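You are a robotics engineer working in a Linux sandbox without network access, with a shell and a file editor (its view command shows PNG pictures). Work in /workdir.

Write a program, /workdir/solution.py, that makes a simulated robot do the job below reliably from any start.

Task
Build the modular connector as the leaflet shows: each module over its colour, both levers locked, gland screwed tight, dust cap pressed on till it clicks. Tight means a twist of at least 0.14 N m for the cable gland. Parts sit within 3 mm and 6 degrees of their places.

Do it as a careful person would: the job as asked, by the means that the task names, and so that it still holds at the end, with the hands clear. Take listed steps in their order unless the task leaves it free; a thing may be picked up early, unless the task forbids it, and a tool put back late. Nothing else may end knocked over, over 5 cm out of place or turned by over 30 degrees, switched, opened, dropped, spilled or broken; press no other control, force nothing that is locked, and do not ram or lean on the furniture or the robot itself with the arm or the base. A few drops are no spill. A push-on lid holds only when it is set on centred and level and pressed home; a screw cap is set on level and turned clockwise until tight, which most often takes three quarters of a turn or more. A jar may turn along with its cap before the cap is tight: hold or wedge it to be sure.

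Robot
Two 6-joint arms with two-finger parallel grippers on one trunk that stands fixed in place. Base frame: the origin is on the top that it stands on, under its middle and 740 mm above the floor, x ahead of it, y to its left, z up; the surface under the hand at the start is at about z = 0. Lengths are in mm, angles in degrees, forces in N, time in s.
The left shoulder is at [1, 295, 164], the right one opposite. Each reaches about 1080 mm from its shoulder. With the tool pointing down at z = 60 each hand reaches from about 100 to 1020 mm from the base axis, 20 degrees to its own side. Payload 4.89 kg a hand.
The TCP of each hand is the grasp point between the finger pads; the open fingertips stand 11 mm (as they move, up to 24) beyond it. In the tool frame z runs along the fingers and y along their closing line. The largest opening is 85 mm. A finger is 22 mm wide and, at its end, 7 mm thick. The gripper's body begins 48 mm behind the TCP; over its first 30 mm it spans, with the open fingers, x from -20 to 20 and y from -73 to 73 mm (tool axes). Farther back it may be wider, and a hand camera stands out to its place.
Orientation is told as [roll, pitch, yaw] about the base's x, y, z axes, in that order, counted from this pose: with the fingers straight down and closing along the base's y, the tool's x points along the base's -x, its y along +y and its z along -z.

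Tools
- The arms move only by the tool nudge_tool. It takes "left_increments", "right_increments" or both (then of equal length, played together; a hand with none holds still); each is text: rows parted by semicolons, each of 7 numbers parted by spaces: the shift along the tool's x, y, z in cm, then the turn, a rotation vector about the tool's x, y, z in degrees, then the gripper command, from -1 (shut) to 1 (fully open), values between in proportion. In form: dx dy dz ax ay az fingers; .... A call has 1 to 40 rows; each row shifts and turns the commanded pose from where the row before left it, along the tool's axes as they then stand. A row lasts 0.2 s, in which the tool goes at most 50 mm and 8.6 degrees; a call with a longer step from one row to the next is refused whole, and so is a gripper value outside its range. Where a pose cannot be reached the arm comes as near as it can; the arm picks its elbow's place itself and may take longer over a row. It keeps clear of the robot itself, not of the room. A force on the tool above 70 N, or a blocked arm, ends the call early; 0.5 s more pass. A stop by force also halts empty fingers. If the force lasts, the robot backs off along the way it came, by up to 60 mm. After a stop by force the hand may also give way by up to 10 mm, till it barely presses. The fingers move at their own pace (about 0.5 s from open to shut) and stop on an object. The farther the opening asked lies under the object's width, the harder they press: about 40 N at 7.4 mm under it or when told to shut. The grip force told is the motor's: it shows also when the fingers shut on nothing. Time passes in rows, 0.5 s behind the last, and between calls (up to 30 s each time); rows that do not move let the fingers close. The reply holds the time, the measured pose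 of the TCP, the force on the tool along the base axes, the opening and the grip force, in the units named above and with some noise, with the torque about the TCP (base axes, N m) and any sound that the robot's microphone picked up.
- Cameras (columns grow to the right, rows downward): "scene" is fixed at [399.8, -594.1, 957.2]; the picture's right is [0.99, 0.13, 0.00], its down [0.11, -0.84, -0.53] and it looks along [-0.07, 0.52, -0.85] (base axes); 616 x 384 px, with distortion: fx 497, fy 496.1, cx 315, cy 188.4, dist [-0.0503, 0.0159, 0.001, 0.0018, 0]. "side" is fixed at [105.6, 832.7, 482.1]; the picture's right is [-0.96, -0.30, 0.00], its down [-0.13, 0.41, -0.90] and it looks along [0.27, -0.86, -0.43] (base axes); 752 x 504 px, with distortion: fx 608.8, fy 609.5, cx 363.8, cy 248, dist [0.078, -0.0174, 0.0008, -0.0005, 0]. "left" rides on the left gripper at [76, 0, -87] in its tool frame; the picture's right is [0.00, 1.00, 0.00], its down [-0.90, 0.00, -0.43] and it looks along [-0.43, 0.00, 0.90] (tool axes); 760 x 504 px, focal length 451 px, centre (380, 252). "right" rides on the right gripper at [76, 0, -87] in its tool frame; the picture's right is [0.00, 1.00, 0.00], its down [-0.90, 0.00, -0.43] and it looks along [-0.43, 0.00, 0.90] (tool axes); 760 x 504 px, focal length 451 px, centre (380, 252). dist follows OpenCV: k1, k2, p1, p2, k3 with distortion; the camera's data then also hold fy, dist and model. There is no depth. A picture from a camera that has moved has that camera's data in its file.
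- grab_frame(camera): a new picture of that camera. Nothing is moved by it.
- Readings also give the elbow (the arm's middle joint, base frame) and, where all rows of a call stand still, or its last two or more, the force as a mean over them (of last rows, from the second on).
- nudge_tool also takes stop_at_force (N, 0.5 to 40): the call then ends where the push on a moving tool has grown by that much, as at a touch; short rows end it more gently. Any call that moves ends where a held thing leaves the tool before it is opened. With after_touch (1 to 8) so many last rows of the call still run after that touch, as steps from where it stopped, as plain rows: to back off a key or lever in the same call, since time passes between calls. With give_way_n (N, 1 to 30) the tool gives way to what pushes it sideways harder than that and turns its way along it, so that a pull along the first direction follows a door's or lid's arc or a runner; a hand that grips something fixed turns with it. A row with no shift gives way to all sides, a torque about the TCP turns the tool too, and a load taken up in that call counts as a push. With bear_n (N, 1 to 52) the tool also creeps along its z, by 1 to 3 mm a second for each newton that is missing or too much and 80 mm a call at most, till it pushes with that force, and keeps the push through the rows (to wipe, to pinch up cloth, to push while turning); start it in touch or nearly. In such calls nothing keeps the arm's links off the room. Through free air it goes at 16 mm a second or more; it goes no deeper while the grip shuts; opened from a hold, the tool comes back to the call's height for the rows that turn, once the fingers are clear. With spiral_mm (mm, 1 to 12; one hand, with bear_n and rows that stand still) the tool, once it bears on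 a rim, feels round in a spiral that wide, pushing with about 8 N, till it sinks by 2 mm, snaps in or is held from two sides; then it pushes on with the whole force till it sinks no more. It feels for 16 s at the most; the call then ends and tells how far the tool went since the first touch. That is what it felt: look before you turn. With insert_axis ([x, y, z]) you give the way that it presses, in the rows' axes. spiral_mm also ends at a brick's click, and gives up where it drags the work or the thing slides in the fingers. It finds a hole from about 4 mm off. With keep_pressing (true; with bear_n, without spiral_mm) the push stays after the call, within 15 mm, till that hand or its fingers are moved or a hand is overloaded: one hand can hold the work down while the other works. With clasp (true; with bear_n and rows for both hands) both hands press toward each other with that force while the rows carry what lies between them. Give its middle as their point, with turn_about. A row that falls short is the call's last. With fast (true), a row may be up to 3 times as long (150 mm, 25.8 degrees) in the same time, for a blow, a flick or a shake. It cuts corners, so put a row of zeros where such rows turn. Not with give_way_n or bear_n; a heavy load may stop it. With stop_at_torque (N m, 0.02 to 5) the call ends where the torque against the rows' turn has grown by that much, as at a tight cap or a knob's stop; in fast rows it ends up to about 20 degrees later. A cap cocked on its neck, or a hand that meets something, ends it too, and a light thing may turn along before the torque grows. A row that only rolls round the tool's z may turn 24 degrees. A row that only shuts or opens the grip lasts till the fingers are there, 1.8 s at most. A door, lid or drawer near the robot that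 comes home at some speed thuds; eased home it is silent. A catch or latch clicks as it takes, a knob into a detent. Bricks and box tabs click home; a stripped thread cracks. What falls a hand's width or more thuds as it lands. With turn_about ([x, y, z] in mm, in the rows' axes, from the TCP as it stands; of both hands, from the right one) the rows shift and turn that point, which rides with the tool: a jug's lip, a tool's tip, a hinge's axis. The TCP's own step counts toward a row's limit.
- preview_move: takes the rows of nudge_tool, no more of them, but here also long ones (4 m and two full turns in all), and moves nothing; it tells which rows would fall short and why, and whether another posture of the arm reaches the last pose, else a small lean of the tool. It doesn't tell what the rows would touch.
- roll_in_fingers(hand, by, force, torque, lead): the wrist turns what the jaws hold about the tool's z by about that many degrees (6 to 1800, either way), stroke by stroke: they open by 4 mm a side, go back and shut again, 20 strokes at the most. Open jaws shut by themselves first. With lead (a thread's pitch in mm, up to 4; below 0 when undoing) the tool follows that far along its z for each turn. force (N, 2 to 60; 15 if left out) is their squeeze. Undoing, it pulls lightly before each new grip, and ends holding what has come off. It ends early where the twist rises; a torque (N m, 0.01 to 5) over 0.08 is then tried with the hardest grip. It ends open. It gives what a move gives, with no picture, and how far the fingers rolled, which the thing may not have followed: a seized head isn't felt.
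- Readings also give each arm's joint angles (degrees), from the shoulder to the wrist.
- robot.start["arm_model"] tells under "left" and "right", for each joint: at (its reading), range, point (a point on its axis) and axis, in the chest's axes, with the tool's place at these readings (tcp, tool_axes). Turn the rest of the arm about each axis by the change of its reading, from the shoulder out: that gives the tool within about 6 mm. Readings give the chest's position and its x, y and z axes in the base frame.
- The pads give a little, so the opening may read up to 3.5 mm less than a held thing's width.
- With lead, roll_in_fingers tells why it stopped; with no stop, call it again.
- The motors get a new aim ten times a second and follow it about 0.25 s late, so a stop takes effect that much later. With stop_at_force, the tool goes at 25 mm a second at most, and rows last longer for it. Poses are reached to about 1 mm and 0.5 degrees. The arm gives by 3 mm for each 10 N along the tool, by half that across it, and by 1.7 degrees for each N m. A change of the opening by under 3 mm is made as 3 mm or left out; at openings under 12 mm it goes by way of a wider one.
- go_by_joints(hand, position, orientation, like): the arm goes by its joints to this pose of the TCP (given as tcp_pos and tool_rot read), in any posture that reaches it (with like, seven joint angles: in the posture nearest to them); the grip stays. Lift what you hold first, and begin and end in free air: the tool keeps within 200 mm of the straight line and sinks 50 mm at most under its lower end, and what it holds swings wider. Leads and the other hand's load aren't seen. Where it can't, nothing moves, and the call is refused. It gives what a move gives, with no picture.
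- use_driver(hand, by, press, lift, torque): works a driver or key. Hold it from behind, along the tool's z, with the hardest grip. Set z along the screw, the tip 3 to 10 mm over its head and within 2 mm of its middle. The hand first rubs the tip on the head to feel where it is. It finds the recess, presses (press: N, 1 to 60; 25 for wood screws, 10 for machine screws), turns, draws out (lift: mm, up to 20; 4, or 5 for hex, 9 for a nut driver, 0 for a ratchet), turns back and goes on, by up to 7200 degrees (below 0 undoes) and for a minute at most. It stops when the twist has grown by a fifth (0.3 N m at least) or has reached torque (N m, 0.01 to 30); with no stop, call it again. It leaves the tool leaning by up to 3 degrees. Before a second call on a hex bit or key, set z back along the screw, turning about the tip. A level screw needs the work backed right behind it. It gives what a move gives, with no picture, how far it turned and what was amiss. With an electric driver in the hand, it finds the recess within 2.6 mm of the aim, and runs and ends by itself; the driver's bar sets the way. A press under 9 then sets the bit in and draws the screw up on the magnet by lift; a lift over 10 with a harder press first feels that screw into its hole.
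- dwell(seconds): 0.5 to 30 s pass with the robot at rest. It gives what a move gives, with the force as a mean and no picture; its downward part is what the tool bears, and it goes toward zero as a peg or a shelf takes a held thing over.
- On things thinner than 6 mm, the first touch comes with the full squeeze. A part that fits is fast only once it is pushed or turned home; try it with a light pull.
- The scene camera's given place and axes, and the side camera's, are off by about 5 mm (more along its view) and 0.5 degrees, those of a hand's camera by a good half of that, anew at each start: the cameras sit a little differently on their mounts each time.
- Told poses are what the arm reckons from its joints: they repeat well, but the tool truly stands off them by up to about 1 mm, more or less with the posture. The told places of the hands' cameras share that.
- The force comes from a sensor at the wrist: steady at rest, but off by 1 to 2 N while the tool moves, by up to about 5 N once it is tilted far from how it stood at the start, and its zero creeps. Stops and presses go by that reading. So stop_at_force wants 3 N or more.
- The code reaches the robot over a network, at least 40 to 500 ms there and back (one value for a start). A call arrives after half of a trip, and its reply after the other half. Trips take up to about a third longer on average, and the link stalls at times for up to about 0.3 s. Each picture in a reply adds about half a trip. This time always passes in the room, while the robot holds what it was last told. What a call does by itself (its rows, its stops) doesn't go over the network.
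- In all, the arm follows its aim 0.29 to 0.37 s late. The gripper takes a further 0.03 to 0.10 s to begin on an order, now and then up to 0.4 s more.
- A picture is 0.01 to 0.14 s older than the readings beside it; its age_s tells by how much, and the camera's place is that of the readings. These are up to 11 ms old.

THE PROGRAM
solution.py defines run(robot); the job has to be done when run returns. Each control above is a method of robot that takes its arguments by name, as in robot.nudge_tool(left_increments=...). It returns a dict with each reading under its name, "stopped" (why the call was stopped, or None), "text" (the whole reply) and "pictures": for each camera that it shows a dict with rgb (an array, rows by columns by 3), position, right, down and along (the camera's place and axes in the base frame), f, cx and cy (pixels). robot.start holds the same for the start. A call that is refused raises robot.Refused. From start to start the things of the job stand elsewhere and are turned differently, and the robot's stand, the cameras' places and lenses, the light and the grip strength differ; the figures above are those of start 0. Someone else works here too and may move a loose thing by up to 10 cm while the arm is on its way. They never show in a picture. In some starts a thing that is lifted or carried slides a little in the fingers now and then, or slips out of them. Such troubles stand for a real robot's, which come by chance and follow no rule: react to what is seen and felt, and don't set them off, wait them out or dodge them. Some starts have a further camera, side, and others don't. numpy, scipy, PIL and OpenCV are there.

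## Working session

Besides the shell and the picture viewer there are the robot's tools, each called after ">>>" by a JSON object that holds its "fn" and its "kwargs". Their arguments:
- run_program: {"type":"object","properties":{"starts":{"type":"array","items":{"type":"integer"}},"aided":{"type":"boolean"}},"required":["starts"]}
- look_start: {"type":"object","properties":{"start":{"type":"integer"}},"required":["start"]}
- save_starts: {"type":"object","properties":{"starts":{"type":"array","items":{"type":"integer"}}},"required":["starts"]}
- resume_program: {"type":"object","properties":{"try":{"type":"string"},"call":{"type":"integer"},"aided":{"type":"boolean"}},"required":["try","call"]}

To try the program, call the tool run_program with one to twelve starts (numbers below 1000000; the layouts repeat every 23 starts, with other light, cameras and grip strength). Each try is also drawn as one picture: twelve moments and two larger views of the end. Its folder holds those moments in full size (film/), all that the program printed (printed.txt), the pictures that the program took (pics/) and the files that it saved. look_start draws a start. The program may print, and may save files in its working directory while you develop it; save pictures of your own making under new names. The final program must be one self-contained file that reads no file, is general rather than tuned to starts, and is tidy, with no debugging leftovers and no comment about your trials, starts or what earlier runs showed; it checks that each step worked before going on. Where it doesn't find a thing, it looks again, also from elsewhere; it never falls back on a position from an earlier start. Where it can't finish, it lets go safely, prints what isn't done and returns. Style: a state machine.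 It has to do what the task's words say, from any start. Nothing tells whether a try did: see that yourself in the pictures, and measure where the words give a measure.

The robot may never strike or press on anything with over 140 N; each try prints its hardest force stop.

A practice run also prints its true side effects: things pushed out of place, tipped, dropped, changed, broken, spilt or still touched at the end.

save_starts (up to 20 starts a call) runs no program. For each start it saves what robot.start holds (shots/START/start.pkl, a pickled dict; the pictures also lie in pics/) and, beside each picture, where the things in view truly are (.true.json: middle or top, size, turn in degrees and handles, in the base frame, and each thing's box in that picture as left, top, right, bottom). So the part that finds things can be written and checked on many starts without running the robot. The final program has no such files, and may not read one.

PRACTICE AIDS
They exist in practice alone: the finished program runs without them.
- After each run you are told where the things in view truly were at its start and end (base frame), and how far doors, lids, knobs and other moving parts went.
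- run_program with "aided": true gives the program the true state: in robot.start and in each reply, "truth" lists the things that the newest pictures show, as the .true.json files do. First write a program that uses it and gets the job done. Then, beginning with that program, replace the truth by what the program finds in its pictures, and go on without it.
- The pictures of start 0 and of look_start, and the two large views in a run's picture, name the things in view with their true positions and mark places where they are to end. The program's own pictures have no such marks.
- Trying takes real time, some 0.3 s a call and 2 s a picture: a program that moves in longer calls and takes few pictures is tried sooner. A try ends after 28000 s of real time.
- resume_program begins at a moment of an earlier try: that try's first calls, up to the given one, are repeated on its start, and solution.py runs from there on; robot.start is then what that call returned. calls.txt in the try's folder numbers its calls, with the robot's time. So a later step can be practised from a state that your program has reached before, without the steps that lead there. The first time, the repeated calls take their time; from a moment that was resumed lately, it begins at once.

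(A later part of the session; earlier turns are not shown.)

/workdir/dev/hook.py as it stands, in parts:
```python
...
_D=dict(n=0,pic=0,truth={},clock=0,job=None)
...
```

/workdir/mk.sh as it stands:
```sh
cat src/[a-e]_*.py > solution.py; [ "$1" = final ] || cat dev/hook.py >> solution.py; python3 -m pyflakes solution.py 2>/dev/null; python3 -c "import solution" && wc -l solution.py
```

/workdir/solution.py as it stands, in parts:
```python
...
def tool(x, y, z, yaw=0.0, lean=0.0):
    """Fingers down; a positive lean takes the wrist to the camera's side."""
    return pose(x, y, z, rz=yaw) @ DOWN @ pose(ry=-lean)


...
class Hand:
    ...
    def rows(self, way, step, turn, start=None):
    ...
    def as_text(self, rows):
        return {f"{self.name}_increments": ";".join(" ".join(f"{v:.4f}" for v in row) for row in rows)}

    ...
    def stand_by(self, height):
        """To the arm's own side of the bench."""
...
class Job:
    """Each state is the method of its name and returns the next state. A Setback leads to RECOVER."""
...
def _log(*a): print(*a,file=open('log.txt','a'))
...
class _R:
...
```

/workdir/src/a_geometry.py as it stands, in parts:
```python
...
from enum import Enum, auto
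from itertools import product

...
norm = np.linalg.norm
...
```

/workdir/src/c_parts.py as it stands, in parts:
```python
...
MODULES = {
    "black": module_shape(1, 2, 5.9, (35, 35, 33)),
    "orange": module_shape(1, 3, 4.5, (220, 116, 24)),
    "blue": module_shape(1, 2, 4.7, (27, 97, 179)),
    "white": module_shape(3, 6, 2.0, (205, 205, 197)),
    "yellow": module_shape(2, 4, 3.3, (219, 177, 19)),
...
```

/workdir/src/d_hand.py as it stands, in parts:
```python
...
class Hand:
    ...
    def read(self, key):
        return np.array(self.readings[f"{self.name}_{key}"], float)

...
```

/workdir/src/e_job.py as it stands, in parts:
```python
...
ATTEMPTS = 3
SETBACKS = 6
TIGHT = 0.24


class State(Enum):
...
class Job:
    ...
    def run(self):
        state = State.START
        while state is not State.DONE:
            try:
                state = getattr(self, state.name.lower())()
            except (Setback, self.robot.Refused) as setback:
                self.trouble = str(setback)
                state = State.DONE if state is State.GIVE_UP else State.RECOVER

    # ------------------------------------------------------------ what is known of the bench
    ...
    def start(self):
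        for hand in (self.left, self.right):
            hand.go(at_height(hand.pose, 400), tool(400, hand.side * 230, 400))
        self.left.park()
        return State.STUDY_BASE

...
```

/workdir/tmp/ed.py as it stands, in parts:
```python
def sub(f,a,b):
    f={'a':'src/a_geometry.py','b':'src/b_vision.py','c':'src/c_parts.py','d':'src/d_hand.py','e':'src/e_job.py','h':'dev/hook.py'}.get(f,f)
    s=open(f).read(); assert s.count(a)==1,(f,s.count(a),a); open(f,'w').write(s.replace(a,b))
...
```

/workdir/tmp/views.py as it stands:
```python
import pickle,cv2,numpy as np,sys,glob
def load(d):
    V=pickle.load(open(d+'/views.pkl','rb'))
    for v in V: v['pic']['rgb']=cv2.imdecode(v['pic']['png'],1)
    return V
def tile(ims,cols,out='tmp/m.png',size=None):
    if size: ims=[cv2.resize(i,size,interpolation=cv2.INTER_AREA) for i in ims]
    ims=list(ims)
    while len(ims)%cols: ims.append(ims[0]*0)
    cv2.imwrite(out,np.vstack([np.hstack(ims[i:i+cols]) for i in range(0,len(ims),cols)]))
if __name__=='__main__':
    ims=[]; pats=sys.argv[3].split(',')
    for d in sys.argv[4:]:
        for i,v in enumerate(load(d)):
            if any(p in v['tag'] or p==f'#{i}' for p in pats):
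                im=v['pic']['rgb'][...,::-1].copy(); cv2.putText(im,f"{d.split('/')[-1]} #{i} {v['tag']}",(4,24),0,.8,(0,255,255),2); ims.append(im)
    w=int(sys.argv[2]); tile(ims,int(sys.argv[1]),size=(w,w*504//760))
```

```bash
cd /workdir && sed -n 331,600p src/e_job.py; cat dev/hook.py; cat tmp/ed.py tmp/res.py tmp/sm.py
```

```text
                hand.let_go(hand.width + 14)
                part.pose, part.foot = spot, 0.0
                return
        raise Setback("there is no free place for it")

    def sight_held(self, view, hold, slack):
        shape = self.part.shape
        if shape is GASKET:
            shape = Shape(moved(shape.edges, np.diag([1, self.hand.width / self.part.width, 1, 1])), NOTHING)
        return sight([view], shape, view.tool @ hold, slack, (5, 3, 2))

    def follow_slide(self, view):
        """Corrects the hold by what the part has slid in the fingers since it was last seen there."""
        part, hand = self.part, self.hand
        if part.shape is PIN:
            return
        slack = (2, 0.3, 3, 0.3, 3, 0.3) if part.long else (0, 0, 3, 0, 0, 0)
        sightings = [self.sight_held(view, pose(z=slide) @ self.hold_as_seen, slack) for slide in (0, 3, 6, 9, 12)]
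        best = max(sightings, key=lambda sighting: sighting.found)
        if part.shape is GASKET and best.found < 0.4:
            hand.holding = False
            raise Setback("it slipped out of the fingers")
        if best.found > CONVINCING:
            as_seen = inv(view.tool) @ best.pose
            self.hold, self.hold_as_seen = as_seen @ inv(self.hold_as_seen) @ self.hold, as_seen

    def grasp(self):
        part, hand = self.part, self.hand
        if not self.take(part.width, part.opening):
            self.count_attempt("it is never where it was seen")
            return State.LOCATE
        slack = (5, 1, 0.5, 0, 0, 0) if part.shape.round else (5, 1, 5, 1, 5, 1)
        self.hold_as_seen = inv(hand.pose) @ self.sight_held(hand.look(), self.hold, slack).pose
        self.attempts, part.pose, hand.heard = 0, None, ""
        hand.go(at_height(hand.pose, self.height), step=25)
        return State.AIM

    def seat_of_tool(self):
        """Where the tool is when the part that it holds sits in its place."""
        seat = self.base @ self.part.seat
        if self.part.shape in (GLAND, CAP):
            wound_up = 120 - self.hand.wrist_yaw(tool(*seat[:3, 3]))[1]
            seat = with_yaw(seat, wound_up - yaw_of(inv(self.hold)))
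        return seat @ inv(self.hold)

    def aim(self):
        part, hand = self.part, self.hand
        if part.long:
            vantage = at_height(self.base @ pose(y=85) @ inv(self.base) @ self.seat_of_tool(), self.height)
        else:
            vantage = pose(z=max(60, 130 - self.seat_of_tool()[2, 3])) @ self.seat_of_tool() @ pose(x=-30)
        hand.travel(vantage, self.height)
        view = hand.look()
        self.follow_slide(view)
        seen = self.sight_base(view.without(hand.pose @ self.hold @ part.shape.solids))
        return State.INSERT if seen else State.FIND_BASE

    def insert(self):
        part, hand = self.part, self.hand
        above = pose(z=part.hover) @ self.seat_of_tool()
        hand.go(at_height(above, max(hand.pose[2, 3], above[2, 3])), above, step=25)
        corners = spots((-60, 60) if part.long else [0], [0] if part.shape.round else (-15, 15), part.entry - part.hover)
        hand.settle(above, carry(self.hold, corners))
        if part.shape is GASKET:
            self.follow_slide(hand.look())
            hand.lower(self.gap() + part.tips - 1, force=4, step=2)
        else:
            hand.lower(part.hover + 4)
            if self.gap() > 1.5:
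                self.follow_slide(hand.look())
            if self.stuck():
                hand.press(8, rows=0, spiral_mm=2.5)
                hand.ease()
                self.follow_slide(hand.look())
        if self.stuck():
            hand.go(at_height(hand.pose, above[2, 3]), step=15)
            self.count_attempt("it does not go in")
            return State.AIM
        return State.TIGHTEN if part.shape is GLAND else State.RELEASE

    def gap(self):
        """How high the held part stands over its seat."""
        return (self.hand.pose @ self.hold)[2, 3] - self.part.seat[2, 3]

    def stuck(self):
        return self.gap() > 0.6 * self.part.entry

    def release(self):
        self.hand.let_go(self.part.opening)
        return State.PRESS_CAP if self.part.shape is CAP else State.VERIFY

    def touch_top(self):
        """Comes down on the part with shut fingers; returns how high it stands over its seat."""
        part, hand = self.part, self.hand
        top = carry(part.seat @ part.shape.solids[-1], [0, 0, 1])[2] + fingertip(0)
        hand.opening = 0
        hand.go(at_height(hand.pose, top + 25), at_height(hand.pose, top + 25))
        hand.lower(32)
        return hand.pose[2, 3] - top

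    def sight_seated(self, part):
        """How high the part stands over its seat, or None if no view shows it there."""
        hand = self.hand
        hand.opening = 85
        for shift in (pose(x=-15), pose(-15, 0, -20, rz=-60), pose(x=-20, rz=120)):
            hand.go(at_height(hand.pose, max(140, part.seat[2, 3] + 105)) @ shift)
            view = hand.look()
            others = np.concatenate([NOTHING] + [other.seat @ other.shape.solids for other in self.seated if other is not part])
            if self.sight_base(view):
                sighting = sight([view.without(self.base @ others)], part.shape, self.base @ part.seat,
                                 (0.5, 0.5, 4, 1, 1, 1), (9, 6, 4, 2.5, 2))
                if sighting.found > FAIR:
                    return sighting.pose[2, 3] - part.seat[2, 3]
        return None

    def verify(self):
        part = self.part
        if part.shape is PIN:
            gap = self.touch_top()
            self.hand.lift(30)
        self.seated.append(part)
        if part.shape is not PIN:
            gap = self.sight_seated(part)
        if gap is None or not -5 < gap < 2:
            self.seated.pop()
            raise Setback("it is not in its place")
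        return self.step_done()

    # ------------------------------------------------------------ states: levers, gland and cap

    def lever_is_up(self, view, end):
        """The dark roller hides the bench where it stands."""
        locked, open_ = (view.colours(carry(self.base, spots((-2, 0, 2), np.linspace(-24, 24, 13), 0) + roller(end, angle)))
                         for angle in (LEVER_LOCKED, LEVER_OPEN))
        return len(locked) > 5 and len(open_) > 5 and np.median(locked[:, 1]) < 0.45 * np.median(open_[:, 1])

    def lock_lever(self):
        """One hand holds the hood down while the other swings a lever up by its roller."""
        end = -1 if -1 not in self.locked else 1
        on_left = (carry(self.base, [end, 0, 0]) - self.base[:3, 3])[1] > 0
        turner, holder = (self.left, self.right) if on_left else (self.right, self.left)
        for hand in sorted((turner, holder), key=lambda hand: hand.parked):
            hand.stand_by(self.height)
        self.hand, outward = turner, 0 if end < 0 else 180

        def on_roller(angle):
            return self.base @ tool(*roller(end, angle), outward, 15) @ pose(z=6 - fingertip(ROLLER + 3))

        turner.opening = ROLLER + 12
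        turner.travel(on_roller(LEVER_OPEN) @ pose(z=-150), self.height)
        if not self.sight_base(turner.look()):
            self.use(turner)
            return State.FIND_BASE

        holder.opening = 0
        on_hood = self.base @ tool(end * 36, 0, 100, outward + 180, 12) @ pose(z=-fingertip(0))
        holder.travel(on_hood @ pose(z=-12), self.height)
        holder.go(on_hood @ pose(z=6), step=3, stop_at_force=5)
        holder.press(40, keep_pressing=True)

        turner.go(on_roller(LEVER_OPEN) @ pose(z=-50), step=30)
        turner.go(on_roller(LEVER_OPEN), step=6, stop_at_force=10)
        if turner.pose[2, 3] > on_roller(LEVER_OPEN)[2, 3] + 4:
            raise Setback("the fingers met something beside the lever")
        turner.grip(0)
        last = LEVER_OPEN
        for angle in (10, 20, 26, 32, 38, 44, 48, 52, 54):
            reply = turner.go(*map(on_roller, np.linspace(last, angle, 5)[1:]), start=on_roller(last), stop_at_force=30)
            last = angle
            if reply["stopped"] or angle > 46 and norm(turner.read("ft_force")) > 20:
                break
        turner.go(on_roller(LEVER_LOCKED), start=on_roller(last))
        turner.grip(ROLLER + 12)
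        holder.go(holder.pose @ pose(z=-60), step=15)
        holder.opening = 85
        holder.stand_by(self.height)
        turner.go(turner.pose @ pose(z=-110), step=25)
        view = turner.look()
        self.sight_base(view)
        if last < LEVER_LOCKED - 3 or not self.lever_is_up(view, end):
            raise Setback("a lever is not locked")
        self.locked.append(end)
        return self.step_done()

    def tighten(self):
        """Turns the gland stroke by stroke, and bears on it meanwhile so that the base does not turn along."""
        hand, part = self.hand, self.part
        wound_up, zero = hand.pose, hand.twist
        for stroke in range(1, 10):
            hand.press(20, rows=37, turn=6, stop_at_torque=0.13)
            for force in range(20, 40):
                hand.press(force, rows=1, turn=2)
                twist = hand.twist - zero
                if not 0.1 < twist < TIGHT:
                    break
            hand.ease()
            if twist >= TIGHT and self.gap() < -3:
                part.seat = pose(z=89)
                return State.RELEASE
            hand.holding = False
            hand.grip(part.opening)
            hand.go(at_height(wound_up, max(hand.pose[2, 3], wound_up[2, 3] - stroke - 1.5)), turn=23)
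            hand.grip(0)
        raise Setback("the gland does not come tight")

    def press_cap(self):
        hand = self.hand
        self.touch_top()
        for force in (20, 30, 40, 50):
            if "snap" not in hand.heard:
                hand.press(force)
        hand.lift(40, step=15)
        if "snap" not in hand.heard:
            raise Setback("the cap does not click")
        self.part.seat = pose(z=127)
        return State.VERIFY

    # ------------------------------------------------------------ states: the end

    def inspect(self):
        self.hand.stand_by(self.height)
        print("The connector is built.")
        return State.DONE

    def free_hands(self):
        """Puts down what is held, and takes both hands up and away from the work."""
        hand, other = self.hand, self.other(self.hand)
        if not hand.holding:
            hand.grip(min(85, hand.width + 12))
        if not other.parked:
            other.let_go(other.opening)
            other.stand_by(self.height)
        hand.go(hand.pose @ pose(z=-30), step=15)
        hand.lift(max(0, self.height - hand.pose[2, 3]))
        self.use(hand)
        if hand.holding:
            self.put_down()

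    def recover(self):
        self.attempts, self.setbacks = 0, self.setbacks + 1
        if self.setbacks > SETBACKS:
            return State.GIVE_UP
        self.free_hands()
        return State.NEXT if self.parts else State.STUDY_BASE

    def give_up(self):
        steps = [part.name for part in self.parts if part not in self.seated] + ["a lever"] * (2 - len(self.locked))
        print(f"Stopped because {self.trouble}. Not done: {', '.join(steps) if self.parts else 'everything'}.")
        self.free_hands()
        self.hand.stand_by(self.height)
        return State.DONE


def run(robot):
    Job(robot).run()


# ======== development log
import pickle as _pk, traceback as _tb
np.set_printoptions(precision=2,suppress=True,linewidth=200)
_D=dict(n=0,pic=0,truth={},clock=0,job=None)
def _log(*a): print(*a,file=open('log.txt','a'))
def _p6(P): return np.r_[P[:3,3],Rotation.from_matrix(P[:3,:3]).as_euler('xyz',degrees=True)]
class _R:
    def __init__(s,r): s._r=r; s.start=r.start; s.Refused=r.Refused
    def __getattr__(s,k):
        f=getattr(s._r,k)
        def g(**a):
            r=f(**a); _D['n']+=1; _D['clock']=r.get('clock',_D['clock'])
            for t in r.get('truth') or []: _D['truth'][t['name']]=t
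            if k=='grab_frame': _D['last']=r.get('truth')
            if k not in('grab_frame','preview_move'):
                h='left' if 'left_increments' in a or a.get('hand')=='left' else 'right'; o={x:y for x,y in a.items() if 'incr' not in x}
                ex={x:y for x,y in r.items() if not(x.startswith(('left_','right_','chest')) or 'joints allow' in x or 'stopped in' in x or 'stops so far' in x or x in('text','clock','truth','pictures','stopped'))}
                _log('     .',_D['n'],r['clock'],h[0],*(str(r[h+'_'+x]).replace(' ','') for x in('tcp_pos','tool_rot','ft_force')),'T',r[h+'_wrist_torque'][2],'w',r[h+'_gripper_width'],r[h+'_grip_force'],o or '',('STOP '+r['stopped'][:75]) if r['stopped'] else '',('EXTRA '+str(ex)[:300]) if ex else '')
            return r
        return g
_NM={'gasket':'profile gasket','hood':'connector hood',**{c+' module':n+' module' for n,c in zip('power pin air signal control earth'.split(),MODULES)}}
_vi=View.__init__
def _view(s,picture,hand):
    _vi(s,picture,hand); _D['pic']+=1; s.n=_D['pic']; J=_D['job']
    p=dict(picture); p['png']=cv2.imencode('.jpg',p.pop('rgb')[...,::-1],[cv2.IMWRITE_JPEG_QUALITY,97,cv2.IMWRITE_JPEG_SAMPLING_FACTOR,0x111111])[1]
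    _pk.dump(dict(n=s.n,call=_D['n'],tag=_D.get('state'),hand=hand.name,pic=p,tool=hand.pose,width=hand.width,truth=_D.get('last'),mount=hand.mount,base=J.base,hold=J.hold,part=J.part and J.part.name,ppose=J.part and J.part.pose,seated=len(J.seated)),open('v.pkl','ab'))
    t=[t for t in _D.get('last') or [] if J.part and t['name']==_NM.get(J.part.name,J.part.name)]
    _log('   pic',s.n,'call',_D['n'],*(('truth',t[0]['centre'],t[0]['yaw'],'tilt',t[0]['tilt'],'in tool',carry(inv(hand.pose),t[0]['centre']).round(1)) if t else ()))
View.__init__=_view
_sight=sight
def sight(views,shape,guess,*a,**k):
    s=_sight(views,shape,guess,*a,**k); f=_tb.extract_stack(limit=2)[0].name
    if f!='recognise' and(f!='sight_held' or s.found>.5): _log('   ',f,'#%d'%views[0].n,'d',_p6(inv(guess)@s.pose),'at',_p6(s.pose)[[0,1,2,5]],'seen/found/doubt',np.array([s.seen,s.found,s.doubt]))
    return s
_find=find
def find(*a,**k):
    r=_find(*a,**k); _log('    find',[(round(float(m),2),_p6(p)[[0,1,5]].round().tolist()) for m,p in r[:2]]); return r
_cal=calibrate
def calibrate(hand,views,*a):
    s=_cal(hand,views,*a); _log('    calibrate',len(views),_p6(inv(CAMERA)@hand.mount),np.array([s.seen,s.found])); return s
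def _dump(J):
    plain=lambda o,skip:{k:v for k,v in vars(o).items() if k not in skip}
    return dict(job=plain(J,('robot','left','right','hand','parts','seated','part','view','overview','start')),hand=J.hand.name,part=J.part and J.part.name,seated=[p.name for p in J.seated],
      parts=[dict(name=p.name,pose=p.pose,foot=p.foot,seat=p.seat) for p in J.parts],hands={h.name:plain(h,('robot','readings','random')) for h in(J.left,J.right)})
def _load(J,d):
    vars(J).update(d['job']); J.hand=getattr(J,d['hand'])
    for n,h in d['hands'].items(): vars(getattr(J,n)).update(h)
    J.parts=parts_in_order([p['name'].split()[0] for p in d['parts'][3:9]]) if d['parts'] else []
    for p,q in zip(J.parts,d['parts']): vars(p).update(q)
    by={p.name:p for p in J.parts}; J.part=by.get(d['part']); J.seated=[by[n] for n in d['seated']]
_RESUME=None
def _before(J,name): return name
def _wrap(name):
    f=getattr(Job,name)
    def g(s):
        _D['state']=name+':'+(s.part.name if s.part else ''); _log('STATE',_D['state'],'call',_D['n'],'t',_D['clock'])
        _pk.dump((_D['n'],name,_dump(s)),open('s.pkl','ab'))
        try: return f(s)
        except Exception as e: _log('SETBACK',_D['state'],repr(e)[:300]); raise
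    setattr(Job,name,g)
for _s in State:
    if _s is not State.DONE: _wrap(_s.name.lower())
def run(robot):
    _D['job']=J=Job(_R(robot))
    if _RESUME:
        import base64; _D['n'],name,d=_pk.loads(base64.b64decode(_RESUME)); _load(J,d); J.start=lambda:State[_before(J,name).upper()]
    J.run(); _log('END',_D['clock'],_D['n'],_D['pic'])
def sub(f,a,b):
    f={'a':'src/a_geometry.py','b':'src/b_vision.py','c':'src/c_parts.py','d':'src/d_hand.py','e':'src/e_job.py','h':'dev/hook.py'}.get(f,f)
    s=open(f).read(); assert s.count(a)==1,(f,s.count(a),a); open(f,'w').write(s.replace(a,b))
def between(f,a,b,new):
    f={'a':'src/a_geometry.py','b':'src/b_vision.py','c':'src/c_parts.py','d':'src/d_hand.py','e':'src/e_job.py','h':'dev/hook.py'}.get(f,f)
    s=open(f).read(); i=s.index(a); j=s.index(b,i) if b else len(s); open(f,'w').write(s[:i]+new+s[j:])
# usage: res.py RUN pattern [nth] [extra.py] : builds solution.py to resume RUN at the entry of a state
import sys,glob,pickle,base64,os,re
d=glob.glob(f'/workdir/runs/*{sys.argv[1]}*')[-1]; f=open(d+'/s.pkl','rb'); S=[]
try:
    while 1: S.append(pickle.load(f))
except EOFError: pass
S=[s for s in S if re.search(sys.argv[2],f"{s[1]}:{s[2]['part']}")]; s=S[int(sys.argv[3]) if len(sys.argv)>3 else 0]
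os.system('cd /workdir; sh mk.sh >/dev/null')
open('/workdir/solution.py','a').write(f"_RESUME={base64.b64encode(pickle.dumps(s))!r}\n"+(open(sys.argv[4]).read() if len(sys.argv)>4 else ''))
print(d.split('/')[-1],'call',s[0],s[1],s[2]['part'])
# usage: sm.py runprefix : base moves, slides, jams and setbacks
exec(open('/workdir/tmp/off.py').read()); import re
for d in sorted(glob.glob(f'/workdir/runs/{sys.argv[1]}*')):
    R=recs(d); out=[]; last=None
    for n,r in R.items():
        t=[t for t in r['truth'] or [] if t['name']=='base housing']
        if t:
            b=np.r_[t[0]['centre'][:2],t[0]['yaw']]
            if last is not None and abs(b-last).max()>1.5: out.append(f"#{n} {r['tag'][:14]} base{(b-last).astype(int).tolist()}".replace(', ',','))
            if last is None or abs(b-last).max()>1.5: last=b
    L=open(d+'/log.txt').read().splitlines(); st=[l.split(' call')[0][6:] for l in L if l.startswith('STATE')]
    from collections import Counter
    out+=[f'{k} x{c}' for k,c in Counter(st).items() if c>1 and k.startswith(('insert','grasp')) or k.startswith('fetch')]
    h={}
    for n,r in R.items():
        if r['tag'].startswith('grasp') and r['hold'] is not None: h[r['part']]=r['hold'][2,3]
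        elif r['tag'].startswith('verify') and r['hold'][2,3]-h[r['part']]>1.5: out.append(f"slide {r['part']} {r['hold'][2,3]-h[r['part']]:.1f}")
    out+=[l[8:90] for l in L if l.startswith('SETBACK')]
    print(d.split('/')[-1],'; '.join(out))
```

```bash
cd /workdir && cat > tmp/e.py <<'EOF'
exec(open('tmp/ed.py').read())
sub('h',"            r=f(**a); _D['n']+=1;","            if _D['n']>2200: raise SystemExit('call limit')\n            r=f(**a); _D['n']+=1;")
sub('e',"""        state = State.START
        while state is not State.DONE:
            try:
""","""        state = State.START
        for step in count():
            if state is State.DONE:
                break
            if step == STEP_LIMIT:
                state, self.trouble = State.GIVE_UP, "it takes too long"
            try:
""")
sub('e',"SETBACKS = 6\n","SETBACKS = 6\nSTEP_LIMIT = 300\n")
sub('a',"from itertools import product","from itertools import count, product")
EOF
python3 tmp/e.py; grep -n "count\b" src/*.py | head -30; for d in runs/037*; do echo $d $(grep -c ^STATE $d/log.txt) $(tail -1 $d/log.txt | cut -c1-60); done; cat tmp/off.py tmp/lg.py tmp/sv.py
```

```text
src/a_geometry.py:9:from itertools import count, product
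src/b_vision.py:58:def circle(diameter, z, change, x=0.0, y=0.0, count=16, side=0):
src/b_vision.py:59:    angles = np.arange(count) * 2 * np.pi / count
src/b_vision.py:187:    return np.bincount(np.round(np.arctan2(edges[:, 4], edges[:, 3]) / (np.pi / 2)).astype(int) % 4, minlength=4)
src/b_vision.py:195:    count, groups = len(slack), int(shape.edges[:, GROUP].max()) + 1
src/b_vision.py:197:    numbers = np.zeros(count + groups)
src/b_vision.py:199:        matches = [(view, view.match(shape, placing(numbers[:count], view), numbers[count:], reach)) for view in views]
src/b_vision.py:202:            return numbers[:count], 0.0, 0.0, np.inf
src/b_vision.py:205:            return np.concatenate([((view.pixels(carry(placing(trial[:count], view), swollen(match["edges"], trial[count:])))
src/b_vision.py:219:    return numbers[:count], seen, share, float(np.sqrt(np.diag(inv(normal))[:2].max()))
src/c_parts.py:46:BUSH = Shape(grouped([circle(5.4, 37.25, REDDER, count=20)], [circle(10.1, 37.25, ANY, count=20)]),
src/c_parts.py:54:                     [circle(25.55, 57.6, REDDER, count=24)]),
src/c_parts.py:57:GLAND = Shape(circle(13.8, 47, BRIGHTER, count=32),
src/c_parts.py:60:CAP = Shape(grouped([circle(23.8, 14, LESS_RED, count=40, side=-1), circle(23.6, 0.3, LESS_RED, count=40, side=1)]),
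src/c_parts.py:63:PIN = Shape(circle(10.9, 26, ANY, count=24), np.array([box(10, 10, 0, 25.5), box(5, 5, 25, 45)]),
src/d_hand.py:61:            count = int(np.ceil(max(norm(shift) / step, (abs(spin) + norm(rest)) / turn, 1)))
src/d_hand.py:63:            for share in np.arange(1, count + 1) / count:
src/e_job.py:55:        for step in count():
runs/037_start50 104 END 764.5 551 85
runs/037_start62 1775 sight_part #1770 d [ 0.81 -0.76 -0. 0. 0. 0. ]
runs/037_start63 109 END 947.3 587 93
runs/037_start64 66 END 570.5 616 137
runs/037_start65 104 END 762.0 566 93
runs/037_start66 102 END 704.0 514 93
runs/037_start67 109 END 863.6 581 105
runs/037_start68 97 END 1055.0 592 65
runs/037_start69 115 END 891.9 1004 190
runs/037_start70 112 END 963.5 582 94
import sys,glob,time; sys.path.insert(0,'/workdir/tmp')
from views import load,tile
for f in sorted(glob.glob('/workdir/src/[abc]_*.py')): exec(open(f).read())
np.set_printoptions(precision=2,suppress=True,linewidth=190)
DIRS=sorted(glob.glob('/workdir/runs/023_start*'))
class H: pass
def views(d):
    hands={n:H() for n in('left','right')}; out=[]
    for h in hands.values(): h.mount=CAMERA.copy(); h.calibrated=False
    for v in load(d):
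        h=hands[v['hand']]; h.pose=v['tool']; h.width=v['width']; w=View(v['pic'],h); w.tag=v['tag']; w.truth={t['name']:t for t in v['truth']}; out.append(w)
    return out,hands
SH={'base housing':BASE,'module frame':FRAME,'profile gasket':GASKET,'connector hood':HOOD,'cable gland':GLAND,'dust cap':CAP,'guide bush':BUSH,
    **{n+' module':MODULES[c] for n,c in zip('power pin air signal control earth'.split(),MODULES)}}
def tp(t): return pose(*t['centre'][:2],t['foot_top_z'][0],rz=t['yaw'])
def xyr(P): return np.array([P[0,3],P[1,3],yaw_of(P)])
def p6(P): return np.r_[P[:3,3],rotvec(P)]
def draw(v,shape,P,im=None,k=1,crop=None):
    im=cv2.resize(v.image[...,::-1].clip(0,255).astype(np.uint8),None,fx=k,fy=k,interpolation=cv2.INTER_CUBIC) if im is None else im
    pl=inv(v.camera)@P; e=moved(shape.edges,pl); ok=(-(e[:,POINT]*e[:,OUTWARD]).sum(1)*e[:,SIDE]>=0)&v.shows(e[:,POINT],pl@shape.solids)
    for p in v.pixels(e[ok,POINT]): cv2.circle(im,tuple(np.round(((p+.5)*k-.5)*16).astype(int)),16,(255,0,255),-1,cv2.LINE_AA,4)
    if crop:
        c=((v.pixels(e[:,POINT]).mean(0)+.5)*k); im=cv2.getRectSubPix(im,crop,tuple(map(float,np.round(c)+.5)))
    return im
import pickle
def recs(d):
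    d=glob.glob(f'/workdir/runs/*{d}*')[-1] if not d.startswith('/') else d
    f=open(d+'/v.pkl','rb'); out={}
    while True:
        try: r=pickle.load(f)
        except EOFError: return out
        out[r['n']]=r
def mkview(r):
    h=H(); h.mount=r['mount']; h.pose=r['tool']; h.width=r['width']; h.calibrated=True; h.name=r['hand']
    v=View({**r['pic'],'rgb':cv2.imdecode(r['pic']['png'],1)[...,::-1]},h); v.r=r; v.truth={t['name']:t for t in r['truth'] or []}; return v
def label(im,t): cv2.putText(im,t,(4,20),0,.65,(0,255,255),2); return im
# usage: lg.py run from_pattern to_pattern [a|v]   compact log view
import sys,re,glob
d=glob.glob(f'/workdir/runs/*{sys.argv[1]}*')[-1]; L=open(d+'/log.txt').read().splitlines()
mode=sys.argv[4] if len(sys.argv)>4 else ''
a=next(i for i,l in enumerate(L) if re.search(sys.argv[2],l)); b=next((i for i,l in enumerate(L) if i>a and re.search(sys.argv[3],l)),len(L))
for i in range(a,b):
    l=L[i]; mv=l.startswith('     .')
    if mv and mode!='a' and not(('STOP' in l or 'EXTRA' in l or '{' in l or '{' in L[min(i+1,len(L)-1)]) and mode!='v'): continue
    if mode!='a' and (l.startswith('STATE') and not re.search('locate|recover|fetch|lever|tighten|press|inspect',l) or l.startswith('   pic') and ('truth' not in l or mode!='t')): continue
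    l=l.replace('seen/found/doubt','').replace("'stop_at_force'",'f').replace('stopped in row','row'); l=re.sub(r'\((right|left) hand\).*?(EXTRA|$)',r'\2',l)
    l=re.sub(r'(?<=[\[ ])-?0\. ',' 0 ',l); l=re.sub(r'\.0\b','',l); print(re.sub(r' +',' ',l).replace('[ ','[').replace(' ]',']')[:220])
# usage: sv.py cols width run:n,n-m,tag ...
exec(open('/workdir/tmp/off.py').read())
ims=[]
for a in sys.argv[3:]:
    d,sel=a.split(':',1); R=recs(d)
    for s in sel.split(','):
        if s[0].isdigit(): ns=range(int(s.split('-')[0]),int(s.split('-')[-1])+1)
        else: ns=[n for n,r in R.items() if s in r['tag']]
        ims+=[label(cv2.imdecode(R[n]['pic']['png'],1),f"{d} #{n} {R[n]['tag']}") for n in ns if n in R]
w=int(sys.argv[2]); tile(ims,int(sys.argv[1]),size=(w,w*504//760))
```

```bash
cd /workdir && cat > tmp/e.py <<'EOF'
exec(open('tmp/ed.py').read())
sub('e',"""        state = State.START
        for step in count():
            if state is State.DONE:
                break
            if step == STEP_LIMIT:
""","""        state, steps = State.START, 0
        while state is not State.DONE:
            steps += 1
            if steps == STEP_LIMIT:
""")
sub('a',"from itertools import count, product","from itertools import product")
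EOF
python3 tmp/e.py; sh mk.sh; python3 - <<'EOF'
import re
for d in ('037_start50','037_start63'):
    L=open(f'/workdir/runs/{d}/log.txt').read().splitlines()
    idx=[i for i,l in enumerate(L) if l.startswith('STATE lock_lever')]
    for l in L[idx[1]:idx[2]]: print(re.sub(r' +',' ',l)[:200])
    print()
EOF
```

```text
1318 solution.py
STATE lock_lever:hood call 394 t 516.4
 . 396 518.2 r [350.7,-230.1,260.4] [0.2,-0.1,20.1] [-0.6,0.7,-0.7] T 0.0 w 85.2 0.1 
 . 398 522.4 l [351.8,230.4,259.5] [-0.2,0.2,-20.4] [-0.6,-0.2,-0.9] T 0.01 w 69.2 0.1 
 . 400 525.7 r [191.8,-220.2,169.7] [-0.4,-15.0,65.1] [-0.8,0.5,-1.4] T -0.02 w 69.2 0.0 
 pic 79 call 401 truth [249.0, -97.0, 69.0] -115.0 tilt 0 in tool [-105.1 0.9 132.4]
 <genexpr> #79 d [ 0.6 0.48 -0. -0. -0. -0.25] at [ 249.5 -97.39 -0. -115.1 ] seen/found/doubt [1. 0.67 0.17]
 <genexpr> #79 d [ 0.77 0.49 0. -0. -0. -0.25] at [ 249.44 -97.55 -0. -115.1 ] seen/found/doubt [1. 0.57 0.18]
 . 403 530.5 l [235.6,-123.4,134.3] [0.0,-11.8,-115.4] [-0.5,0.1,-1.0] T 0.02 w 0.0 24.0 
 . 404 532.5 l [236.2,-126.0,123.5] [0.0,-11.8,-115.4] [0.1,0.0,0.2] T 0.02 w 0.0 23.1 {'stop_at_force': 5} STOP stopped in row 6 (left hand): the force on the tool changed by as much as w 
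 . 405 534.4 l [236.3,-126.5,123.1] [0.3,-11.5,-114.8] [-1.7,12.4,37.3] T 0.08 w 0.0 20.1 {'bear_n': 40, 'keep_pressing': True} 
 . 406 536.0 r [199.6,-203.5,96.0] [-0.3,-14.9,65.0] [-1.4,-0.4,-0.7] T -0.03 w 69.2 0.1 EXTRA {'right hand out of reach, approached as far as the arm can': "row 4 (row 4: the arm would meet the robot
 . 407 537.0 r [199.6,-203.4,96.0] [-0.3,-14.9,65.0] [-1.1,0.1,-0.9] T -0.03 w 69.2 0.0 {'stop_at_force': 10} EXTRA {'right hand out of reach, approached as far as the arm can': "row 1 (row 1: the arm
SETBACK lock_lever:hood Setback('the fingers met something beside the lever')
STATE recover:hood call 407 t 537.0
 . 408 538.4 r [199.6,-203.4,96.1] [-0.4,-14.9,65.0] [-1.3,0.0,-1.2] T -0.03 w 81.2 0.0 
 . 409 539.6 l [235.9,-128.3,123.1] [0.4,-11.8,-114.9] [-2.2,7.8,37.0] T 0.09 w 0.0 20.0 
 . 410 541.0 l [239.3,-120.1,150.7] [-0.1,-12.1,-114.8] [-0.9,0.0,-1.7] T 0.02 w 0.0 24.2 
 . 412 544.9 l [350.1,229.4,258.8] [-0.2,0.0,-20.2] [-0.5,-0.5,-0.5] T -0.02 w 0.0 24.1 
 . 413 546.1 r [196.4,-209.7,125.3] [-0.4,-15.0,65.0] [-0.9,0.6,-1.8] T -0.07 w 81.2 0.1 
 . 414 547.3 r [196.2,-210.5,167.6] [-0.4,-14.9,65.0] [-1.0,0.6,-1.4] T -0.07 w 81.2 0.0 
 . 416 548.9 l [349.9,230.1,260.6] [-0.2,0.0,-20.2] [-0.8,-0.6,-0.8] T -0.01 w 0.0 24.4 
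 . 417 551.8 l [226.0,104.7,618.6] [0.8,-0.3,-39.8] [-0.5,0.4,-0.8] T -0.01 w 0.0 23.9 
STATE next:hood call 417 t 551.8

STATE lock_lever:hood call 430 t 656.3
 . 432 658.9 r [350.0,-229.8,260.5] [0.4,0.0,20.1] [-0.4,-0.2,-0.1] T 0.01 w 85.1 0.1 
 . 434 663.6 l [350.0,230.8,260.1] [-0.1,0.2,-19.9] [-0.1,-0.1,0.7] T 0.0 w 69.1 0.0 
 . 436 667.0 r [182.1,-176.3,168.9] [-0.4,-15.0,60.0] [0.0,-0.1,-0.2] T 0.04 w 69.1 0.1 
 pic 87 call 437 truth [250.0, -58.0, 69.0] -120.0 tilt 0 in tool [-105.9 1.3 131.8]
 <genexpr> #87 d [ 0.19 -0.58 0. 0. 0. -0.04] at [ 249.76 -58.1 -0. -120.1 ] seen/found/doubt [1. 0.59 0.19]
 <genexpr> #87 d [ 0.34 -0.58 0. 0. 0. -0.04] at [ 249.69 -58.23 -0. -120.1 ] seen/found/doubt [1. 0.46 0.19]
 . 439 672.6 l [235.2,-83.4,135.7] [0.1,-12.1,-120.3] [0.4,0.7,1.3] T 0.01 w 0.0 24.5 
 . 440 674.9 l [234.5,-85.3,123.7] [0.1,-12.1,-120.1] [-0.6,0.2,2.2] T 0.02 w 0.0 23.8 {'stop_at_force': 5} STOP stopped in row 7 (left hand): the force on the tool changed by as much as w 
 . 441 677.2 l [234.9,-86.4,123.2] [0.4,-11.6,-120.0] [-1.6,11.3,38.2] T 0.07 w 0.0 20.0 {'bear_n': 40, 'keep_pressing': True} 
 . 442 679.0 r [194.5,-153.8,73.1] [0.1,-15.0,60.0] [0.1,-0.6,-0.4] T 0.04 w 69.1 0.1 
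 . 443 680.5 r [194.4,-153.8,70.6] [0.1,-15.0,60.0] [0.3,-0.2,-1.1] T 0.04 w 69.1 0.0 {'stop_at_force': 10} EXTRA {'right hand out of reach, approached as far as the arm can': "row 2 (row 2: the arm w
SETBACK lock_lever:hood Setback('the fingers met something beside the lever')
STATE recover:hood call 443 t 680.5
 . 444 682.1 r [194.4,-153.8,70.7] [0.1,-15.0,60.0] [0.2,-0.3,-0.3] T 0.03 w 81.3 0.0 
 . 445 683.6 l [234.6,-87.7,123.1] [0.4,-11.7,-119.9] [-1.9,6.1,37.7] T 0.04 w 0.0 19.6 
 . 446 685.3 l [237.7,-79.7,152.7] [0.0,-11.9,-119.8] [0.0,0.5,0.8] T 0.0 w 0.0 24.1 
 . 448 689.9 l [350.9,230.2,258.6] [-0.3,0.1,-20.1] [-0.2,0.0,0.7] T 0.01 w 0.0 24.8 
 . 449 691.5 r [190.2,-159.9,99.0] [0.1,-15.1,59.9] [-0.3,-0.4,-0.6] T 0.01 w 81.3 0.1 
 . 450 693.1 r [190.5,-159.9,168.4] [0.1,-15.0,59.9] [0.0,-0.3,-0.6] T 0.0 w 81.3 0.1 
 . 452 695.1 l [349.5,230.0,260.5] [0.2,0.2,-20.2] [-0.1,0.5,0.6] T 0.01 w 0.0 24.6 
 . 453 698.4 l [227.0,106.6,619.6] [0.2,-0.5,-39.6] [0.4,0.7,0.9] T 0.0 w 0.0 24.2 
STATE next:hood call 453 t 698.4
```

```bash
cd /workdir && grep -h "out of reach" runs/037_start50/log.txt runs/037_start63/log.txt | cut -c1-500 | head -5; for d in runs/03[27]*; do python3 - $d <<'EOF'
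import sys,re
L=open(sys.argv[1]+'/log.txt').read().splitlines()
idx=[i for i,l in enumerate(L) if l.startswith('STATE lock_lever')]
o=[]
for i in idx[:2]:
    for l in L[i+1:i+30]:
        if l.startswith('STATE'): break
        if "'stop_at_force': 10" in l: o.append(re.sub(r' +',' ',l).split('[')[0][-2:]+re.search(r'\[.*?\] \[.*?\]',l).group(0)+(' X' if 'reach' in l else ''))
print(sys.argv[1][5:],o)
EOF
done; python3 -c "
import pickle,numpy as np
s=pickle.load(open('shots/0/start.pkl','rb')); print(s['arm_model'])"
```

```text
     . 406 536.0 r [199.6,-203.5,96.0] [-0.3,-14.9,65.0] [-1.4,-0.4,-0.7] T -0.03 w 69.2 0.1   EXTRA {'right hand out of reach, approached as far as the arm can': "row 4 (row 4: the arm would meet the robot's body; short by 24.0 mm and 0.0 degrees)"}
     . 407 537.0 r [199.6,-203.4,96.0] [-0.3,-14.9,65.0] [-1.1,0.1,-0.9] T -0.03 w 69.2 0.0 {'stop_at_force': 10}  EXTRA {'right hand out of reach, approached as far as the arm can': "row 1 (row 1: the arm would meet the robot's body; short by 6.0 mm and 0.0 degrees)"}
     . 428 570.6 r [199.7,-205.4,97.3] [0.1,-15.0,64.8] [-0.7,0.4,-0.9] T -0.02 w 69.2 0.1   EXTRA {'right hand out of reach, approached as far as the arm can': "row 4 (row 4: the arm would meet the robot's body; short by 25.0 mm and 0.0 degrees)"}
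     . 429 571.6 r [199.9,-205.4,96.3] [0.1,-15.1,64.8] [-0.8,0.2,-0.7] T -0.03 w 69.2 0.1 {'stop_at_force': 10}  EXTRA {'right hand out of reach, approached as far as the arm can': "row 1 (row 1: the arm would meet the robot's body; short by 5.0 mm and 0.0 degrees)"}
     . 450 605.6 r [199.1,-207.7,97.2] [0.0,-14.8,64.9] [-0.4,0.7,-1.7] T -0.02 w 69.2 0.1   EXTRA {'right hand out of reach, approached as far as the arm can': "row 4 (row 4: the arm would meet the robot's body; short by 25.0 mm and 0.0 degrees)"}
032_start55 ['l [262.2,5.5,24.4] [-0.1,-15.0,-80.0]', 'r [296.1,-188.0,24.9] [0.0,-15.3,99.6]']
032_start56 ['l [238.4,64.2,25.2] [0.0,-14.9,-68.7]', 'r [310.6,-117.2,27.6] [0.2,-15.2,110.6]']
032_start57 ['l [266.9,9.3,25.1] [0.3,-15.1,-77.5]', 'r [311.7,-182.3,24.2] [0.0,-15.0,102.1]']
032_start58 ['l [264.9,17.2,24.7] [0.2,-14.9,-87.9]', 'r [272.5,-176.7,24.3] [0.0,-14.6,92.3]']
032_start59 ['l [259.4,36.7,24.6] [-0.1,-15.2,-73.3]', 'r [315.5,-148.2,25.3] [0.1,-15.0,106.3]']
032_start60 ['l [279.1,50.9,25.3] [-0.1,-14.9,-108.8]', 'r [218.6,-133.4,25.4] [-0.4,-15.3,70.9]']
032_start61 []
032_start62 ['l [241.7,68.2,25.1] [-0.1,-15.1,-79.0]', 'r [279.1,-120.7,24.4] [-0.1,-15.0,101.0]']
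037_start50 ['l [288.1,-9.3,24.2] [0.1,-14.9,-115.1]', 'r [199.6,-203.4,96.0] [-0.3,-14.9,65.0] X']
037_start62 ['l [241.8,70.3,23.8] [-0.1,-15.1,-79.9]', 'r [279.7,-120.7,24.2] [-0.2,-15.1,100.9]']
037_start63 ['l [297.1,24.6,24.2] [-0.1,-15.0,-120.1]', 'r [194.4,-153.8,70.6] [0.1,-15.0,60.0] X']
037_start64 []
037_start65 ['l [191.8,21.7,25.8] [0.0,-15.0,-61.5]', 'r [287.9,-149.2,25.2] [-0.2,-14.8,118.3]']
037_start66 ['l [265.4,29.0,24.0] [-0.2,-15.3,-76.1]', 'r [315.6,-159.3,25.3] [0.0,-15.1,104.1]']
037_start67 ['l [262.7,18.2,24.5] [0.0,-14.9,-77.3]']
037_start68 []
037_start69 ['l [194.6,8.5,24.5] [0.3,-15.0,-63.8]', 'r [282.0,-165.7,25.2] [0.3,-15.3,116.1]']
037_start70 ['l [230.6,25.0,24.7] [0.1,-15.0,-75.9]', 'r [279.9,-166.1,25.1] [-0.1,-14.9,104.2]']
{'left': {'at': [25.27, 16.95, 0.0, 73.22, 90.14, 89.95, 25.23], 'range': [[-170.0, 170.0], [-95.0, 112.0], [0.0, 0.0], [2.0, 164.0], [-66.0, 273.0], [-170.0, 170.0], [-175.0, 175.0]], 'point': [[60.0, 420.0, 0.0], [1.1, 295.2, 0.0], [1.1, 295.2, 0.0], [169.1, 360.8, 406.6], [523.5, 193.4, 405.4], [469.3, 78.6, 405.4], [559.7, 35.8, 305.4]], 'axis': [[0.0, 0.0, -1.0], [0.4269, 0.9043, 0.0], [0.0, 0.0, 0.0], [0.4269, 0.9043, 0.0], [-0.4269, -0.9043, 0.0], [0.9043, -0.4269, -0.0005], [0.0008, 0.0006, 1.0]], 'slides': [False, False, False, False, False, False, False], 'tcp': [559.6, 35.7, 163.3], 'tool_axes': [[-1.0, 0.0008, 0.0008], [0.0008, 1.0, -0.0006], [-0.0008, -0.0006, -1.0]]}, 'right': {'at': [-23.61, -4.87, 0.0, 101.51, 96.59, 90.01, -23.54], 'range': [[-170.0, 170.0], [-95.0, 112.0], [0.0, 0.0], [2.0, 164.0], [-66.0, 273.0], [-170.0, 170.0], [-175.0, 175.0]], 'point': [[60.0, -420.0, 0.0], [115.3, -293.6, 0.0], [115.3, -293.6, 0.0], [29.7, -399.1, 423.5], [386.5, -555.1, 378.2], [437.4, -438.7, 378.2], [528.9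, -478.8, 278.1]], 'axis': [[0.0, 0.0, 1.0], [0.4005, 0.9163, 0.0], [0.0, 0.0, 0.0], [0.4005, 0.9163, 0.0], [-0.4005, -0.9163, 0.0], [-0.9163, 0.4005, 0.0008], [-0.0008, 0.0001, -1.0]], 'slides': [False, False, False, False, False, False, False], 'tcp': [528.8, -478.7, 136.1], 'tool_axes': [[-1.0, 0.0013, 0.0008], [0.0013, 1.0, 0.0001], [-0.0008, 0.0001, -1.0]]}}
```

```bash
cd /workdir && cat > dev/x4.py <<'EOF'

def run(robot):
    _D['job']=J=Job(_R(robot)); J.start(); h=J.right; h.stand_by(150)
    import re
    def why(*way):
        t=robot.preview_move(**h.as_text(h.rows(way,120,40)))['text']
        return '.' if 'every row is in reach' in t else 'B' if "robot's body" in t else 'S' if 'itself' in t else (_log(t[:300]) or '?')
    for yaw,lean in ((0,0),(90,0),(180,0),(-90,0),(60,15),(60,0),(60,-15)):
        _log('MAP',yaw,lean)
        for x in (120,150,180,210,240):
            _log('MAP',x,''.join(why(tool(330,y/2,220,yaw),tool(x,y,200,yaw,lean),tool(x,y,25,yaw,lean)) for y in range(-450,451,50)))
EOF
sh mk.sh; cat dev/x4.py >> solution.py
```

```text
1318 solution.py
```

>>> {"fn": "run_program", "kwargs": {"starts": [50]}}

```text
start 50: the program ran to its end; ended at 114 s after 670 calls; force stops 0; side effects: none; picture: runs/038_start50/film.png
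truly, at the start (base frame, mm): base housing middle [248.0, -97.0, 17.0], turned -115.0 degrees; module frame middle [170.0, 220.0, 13.0], turned -91.0 degrees; guide pin middle [375.0, -60.0, 29.0], turned -90.0 degrees; guide bush middle [375.0, -100.0, 25.0], turned -90.0 degrees; power module middle [433.0, -137.0, 18.0], turned -60.0 degrees; pin module middle [377.0, -158.0, 18.0], turned -90.0 degrees; air module middle [380.0, -219.0, 18.0], turned -77.0 degrees; signal module middle [316.0, -302.0, 18.0], turned -105.0 degrees; control module middle [437.0, -183.0, 18.0], turned -86.0 degrees; earth module middle [235.0, -295.0, 18.0], turned -116.0 degrees; profile gasket middle [233.0, 44.0, 11.0], turned 7.0 degrees; connector hood middle [399.0, 284.0, 29.0], turned -64.0 degrees; cable gland middle [299.0, 396.0, 23.0], turned -56.0 degrees; dust cap middle [350.0, 42.0, 7.0], turned -107.0 degrees; leaflet middle [650.0, -29.0, 133.0], turned -106.0 degrees; parts carton middle [695.0, -420.0, 75.0], turned -92.0 degrees
truly, at the end (base frame, mm): base housing middle [248.0, -97.0, 17.0], turned -115.0 degrees; module frame middle [170.0, 220.0, 13.0], turned -91.0 degrees; guide pin middle [375.0, -60.0, 29.0], turned -90.0 degrees; guide bush middle [375.0, -100.0, 25.0], turned -90.0 degrees; power module middle [433.0, -137.0, 18.0], turned -60.0 degrees; pin module middle [377.0, -158.0, 18.0], turned -90.0 degrees; air module middle [380.0, -219.0, 18.0], turned -77.0 degrees; signal module middle [316.0, -302.0, 18.0], turned -105.0 degrees; control module middle [437.0, -183.0, 18.0], turned -86.0 degrees; earth module middle [235.0, -295.0, 18.0], turned -116.0 degrees; profile gasket middle [233.0, 44.0, 11.0], turned 7.0 degrees;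 connector hood middle [399.0, 284.0, 29.0], turned -64.0 degrees; cable gland middle [299.0, 396.0, 23.0], turned -56.0 degrees; dust cap middle [350.0, 42.0, 7.0], turned -107.0 degrees; right locking lever middle [211.0, -174.0, 16.0], turned to -0.0 degrees (shut 0.0, open 52.0); left locking lever middle [284.0, -20.0, 16.0], turned to -0.0 degrees (shut 0.0, open 52.0)
truly, parts that move: right locking lever turns from 0 (shut) to 52 (open) degrees: -0 at the start, -0 to -0 on the way, -0 at the end; left locking lever turns from 0 (shut) to 52 (open) degrees: -0 at the start, -0 to -0 on the way, -0 at the end
```

```bash
cd /workdir && grep -v "^MAP" runs/038_start50/log.txt | grep -v "^     \." | cut -c1-250 | sed 's/[0-9.]\+/N/g' | sort | uniq -c | sort -rn | head -5; grep "^MAP" runs/038_start50/log.txt | cut -c5-
```

```text
     39 right hand would fall short: row N, N, N (row N: the arm would meet the other arm; short by N mm and N degrees; no clear posture reaches the last pose from here)
     16 right hand would fall short: row N, N (row N: the arm would meet the other arm; short by N mm and N degrees; no clear posture reaches the last pose from here)
     11 right hand would fall short: row N, N (row N: the arm would meet the other arm; short by N mm and N degrees; no clear posture reaches the last pose from here; it does with the tool turned by [N, N, N] degrees about the base axes)
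      2 right hand would fall short: row N, N, N (row N: joint N at its end (N is at the shoulder); short by N mm and N degrees; no clear posture reaches the last pose from here; it does with the tool turned by [N, N, -N] degrees about the base a
      1 right hand would fall short: row N, N, N (row N: joint N at its end (N is at the shoulder); short by N mm and N degrees; no clear posture reaches the last pose from here; it does with the tool turned by [N, N, -N] degrees about the base 
0 0
120 BBBBBB........????B
150 BBBBBB.........???B
180 BBBBB...........??B
210 BBBBB...........??B
240 BBBBB.............B
90 0
120 BBBBBB.........????
150 BBBBBB..........???
180 BBBBB...........??B
210 BBBBB...........B?B
240 BBBBB.............B
180 0
120 BBBBBB.........???B
150 BBBBBB.........B??B
180 BBBBB............?B
210 BBBBB.............B
240 BBBBB.............B
-90 0
120 BBBBBB.........????
150 BBBBBB.........????
180 BBBBB...........??B
210 BBBBB...........B?B
240 BBBBB.............B
60 15
120 BBBBBBB........????
150 BBBBBBB........????
180 BBBBBBB........B???
210 BBBBBBB.........B?B
240 BBBBBB.............
60 0
120 BBBBBB.........????
150 BBBBBB.........????
180 BBBBB..........B??B
210 BBBBB...........B?B
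240 BBBBB.............B
60 -15
120 BBBB...........????
150 BBBB...........???B
180 BBBB...........B?B?
210 BBB.............B??
240 BB...............??
```

View /workdir/start0/pics/000_scene.png

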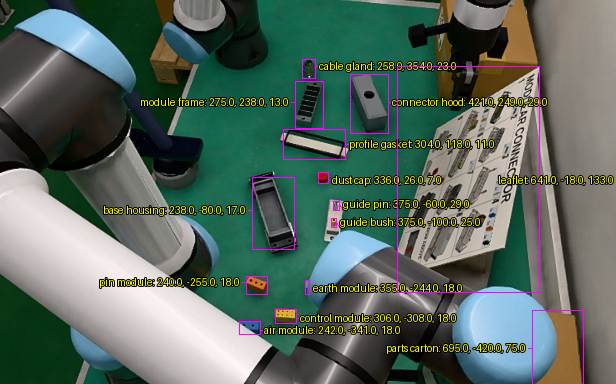

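```bash
cd /workdir && cat > tmp/dist.py <<'EOF'
exec(open('/workdir/tmp/off.py').read())
for d in sorted(sum((glob.glob(f'/workdir/runs/{p}*') for p in sys.argv[1:]),[])):
    if not glob.glob(d+'/v.pkl'): continue
    f=open(d+'/v.pkl','rb'); last={}; out=[]; touched=set(); n=0
    NM={'gasket':'profile gasket','hood':'connector hood',**{c+' module':n+' module' for n,c in zip('power pin air signal control earth'.split(),MODULES)}}
    while n<200:
        try: r=pickle.load(f); n+=1
        except EOFError: break
        for t in r['truth'] or []:
            c=np.r_[t['centre'],t['yaw']]; k=t['name']
            if k in last and k not in touched and norm(c[:2]-last[k][0][:2])>15 and 'lever' not in k: out.append(f"{k} {last[k][1]}..{r['tag']}#{r['n']} {last[k][0].astype(int).tolist()}>{c.astype(int).tolist()}".replace(', ',','))
            last[k]=c,r['tag']+f"#{r['n']}"
        if r['part'] and r['width']<51 and r['tag'].startswith(('grasp','fetch','aim')) and (r['tag'].startswith('aim') or r['ppose'] is not None and r['tool'][2,3]<65): touched.add(NM.get(r['part'],r['part']))
    if out: print(d.split('/')[-1],'; '.join(out))
EOF
python3 tmp/dist.py 02[6-9] 03[0-7] | cut -c1-420; ls runs | cut -c1-3 | uniq -c | tr '\n' ' '
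```

```text
      1 003       1 004       1 005       1 006       1 007       1 008       1 009       1 010       1 011       1 012       1 013       1 014       1 015       1 016       1 017       1 018       1 019       1 020       1 021       3 022      10 023       1 024       3 025       4 026       1 027       1 028       1 029       8 030       1 031       8 032       1 033       1 034       1 035       5 036      10 037       1 038 Traceback (most recent call last):
  File "/workdir/tmp/dist.py", line 10, in <module>
    c=np.r_[t['centre'],t['yaw']]; k=t['name']
                        ~^^^^^^^
KeyError: 'yaw'
```

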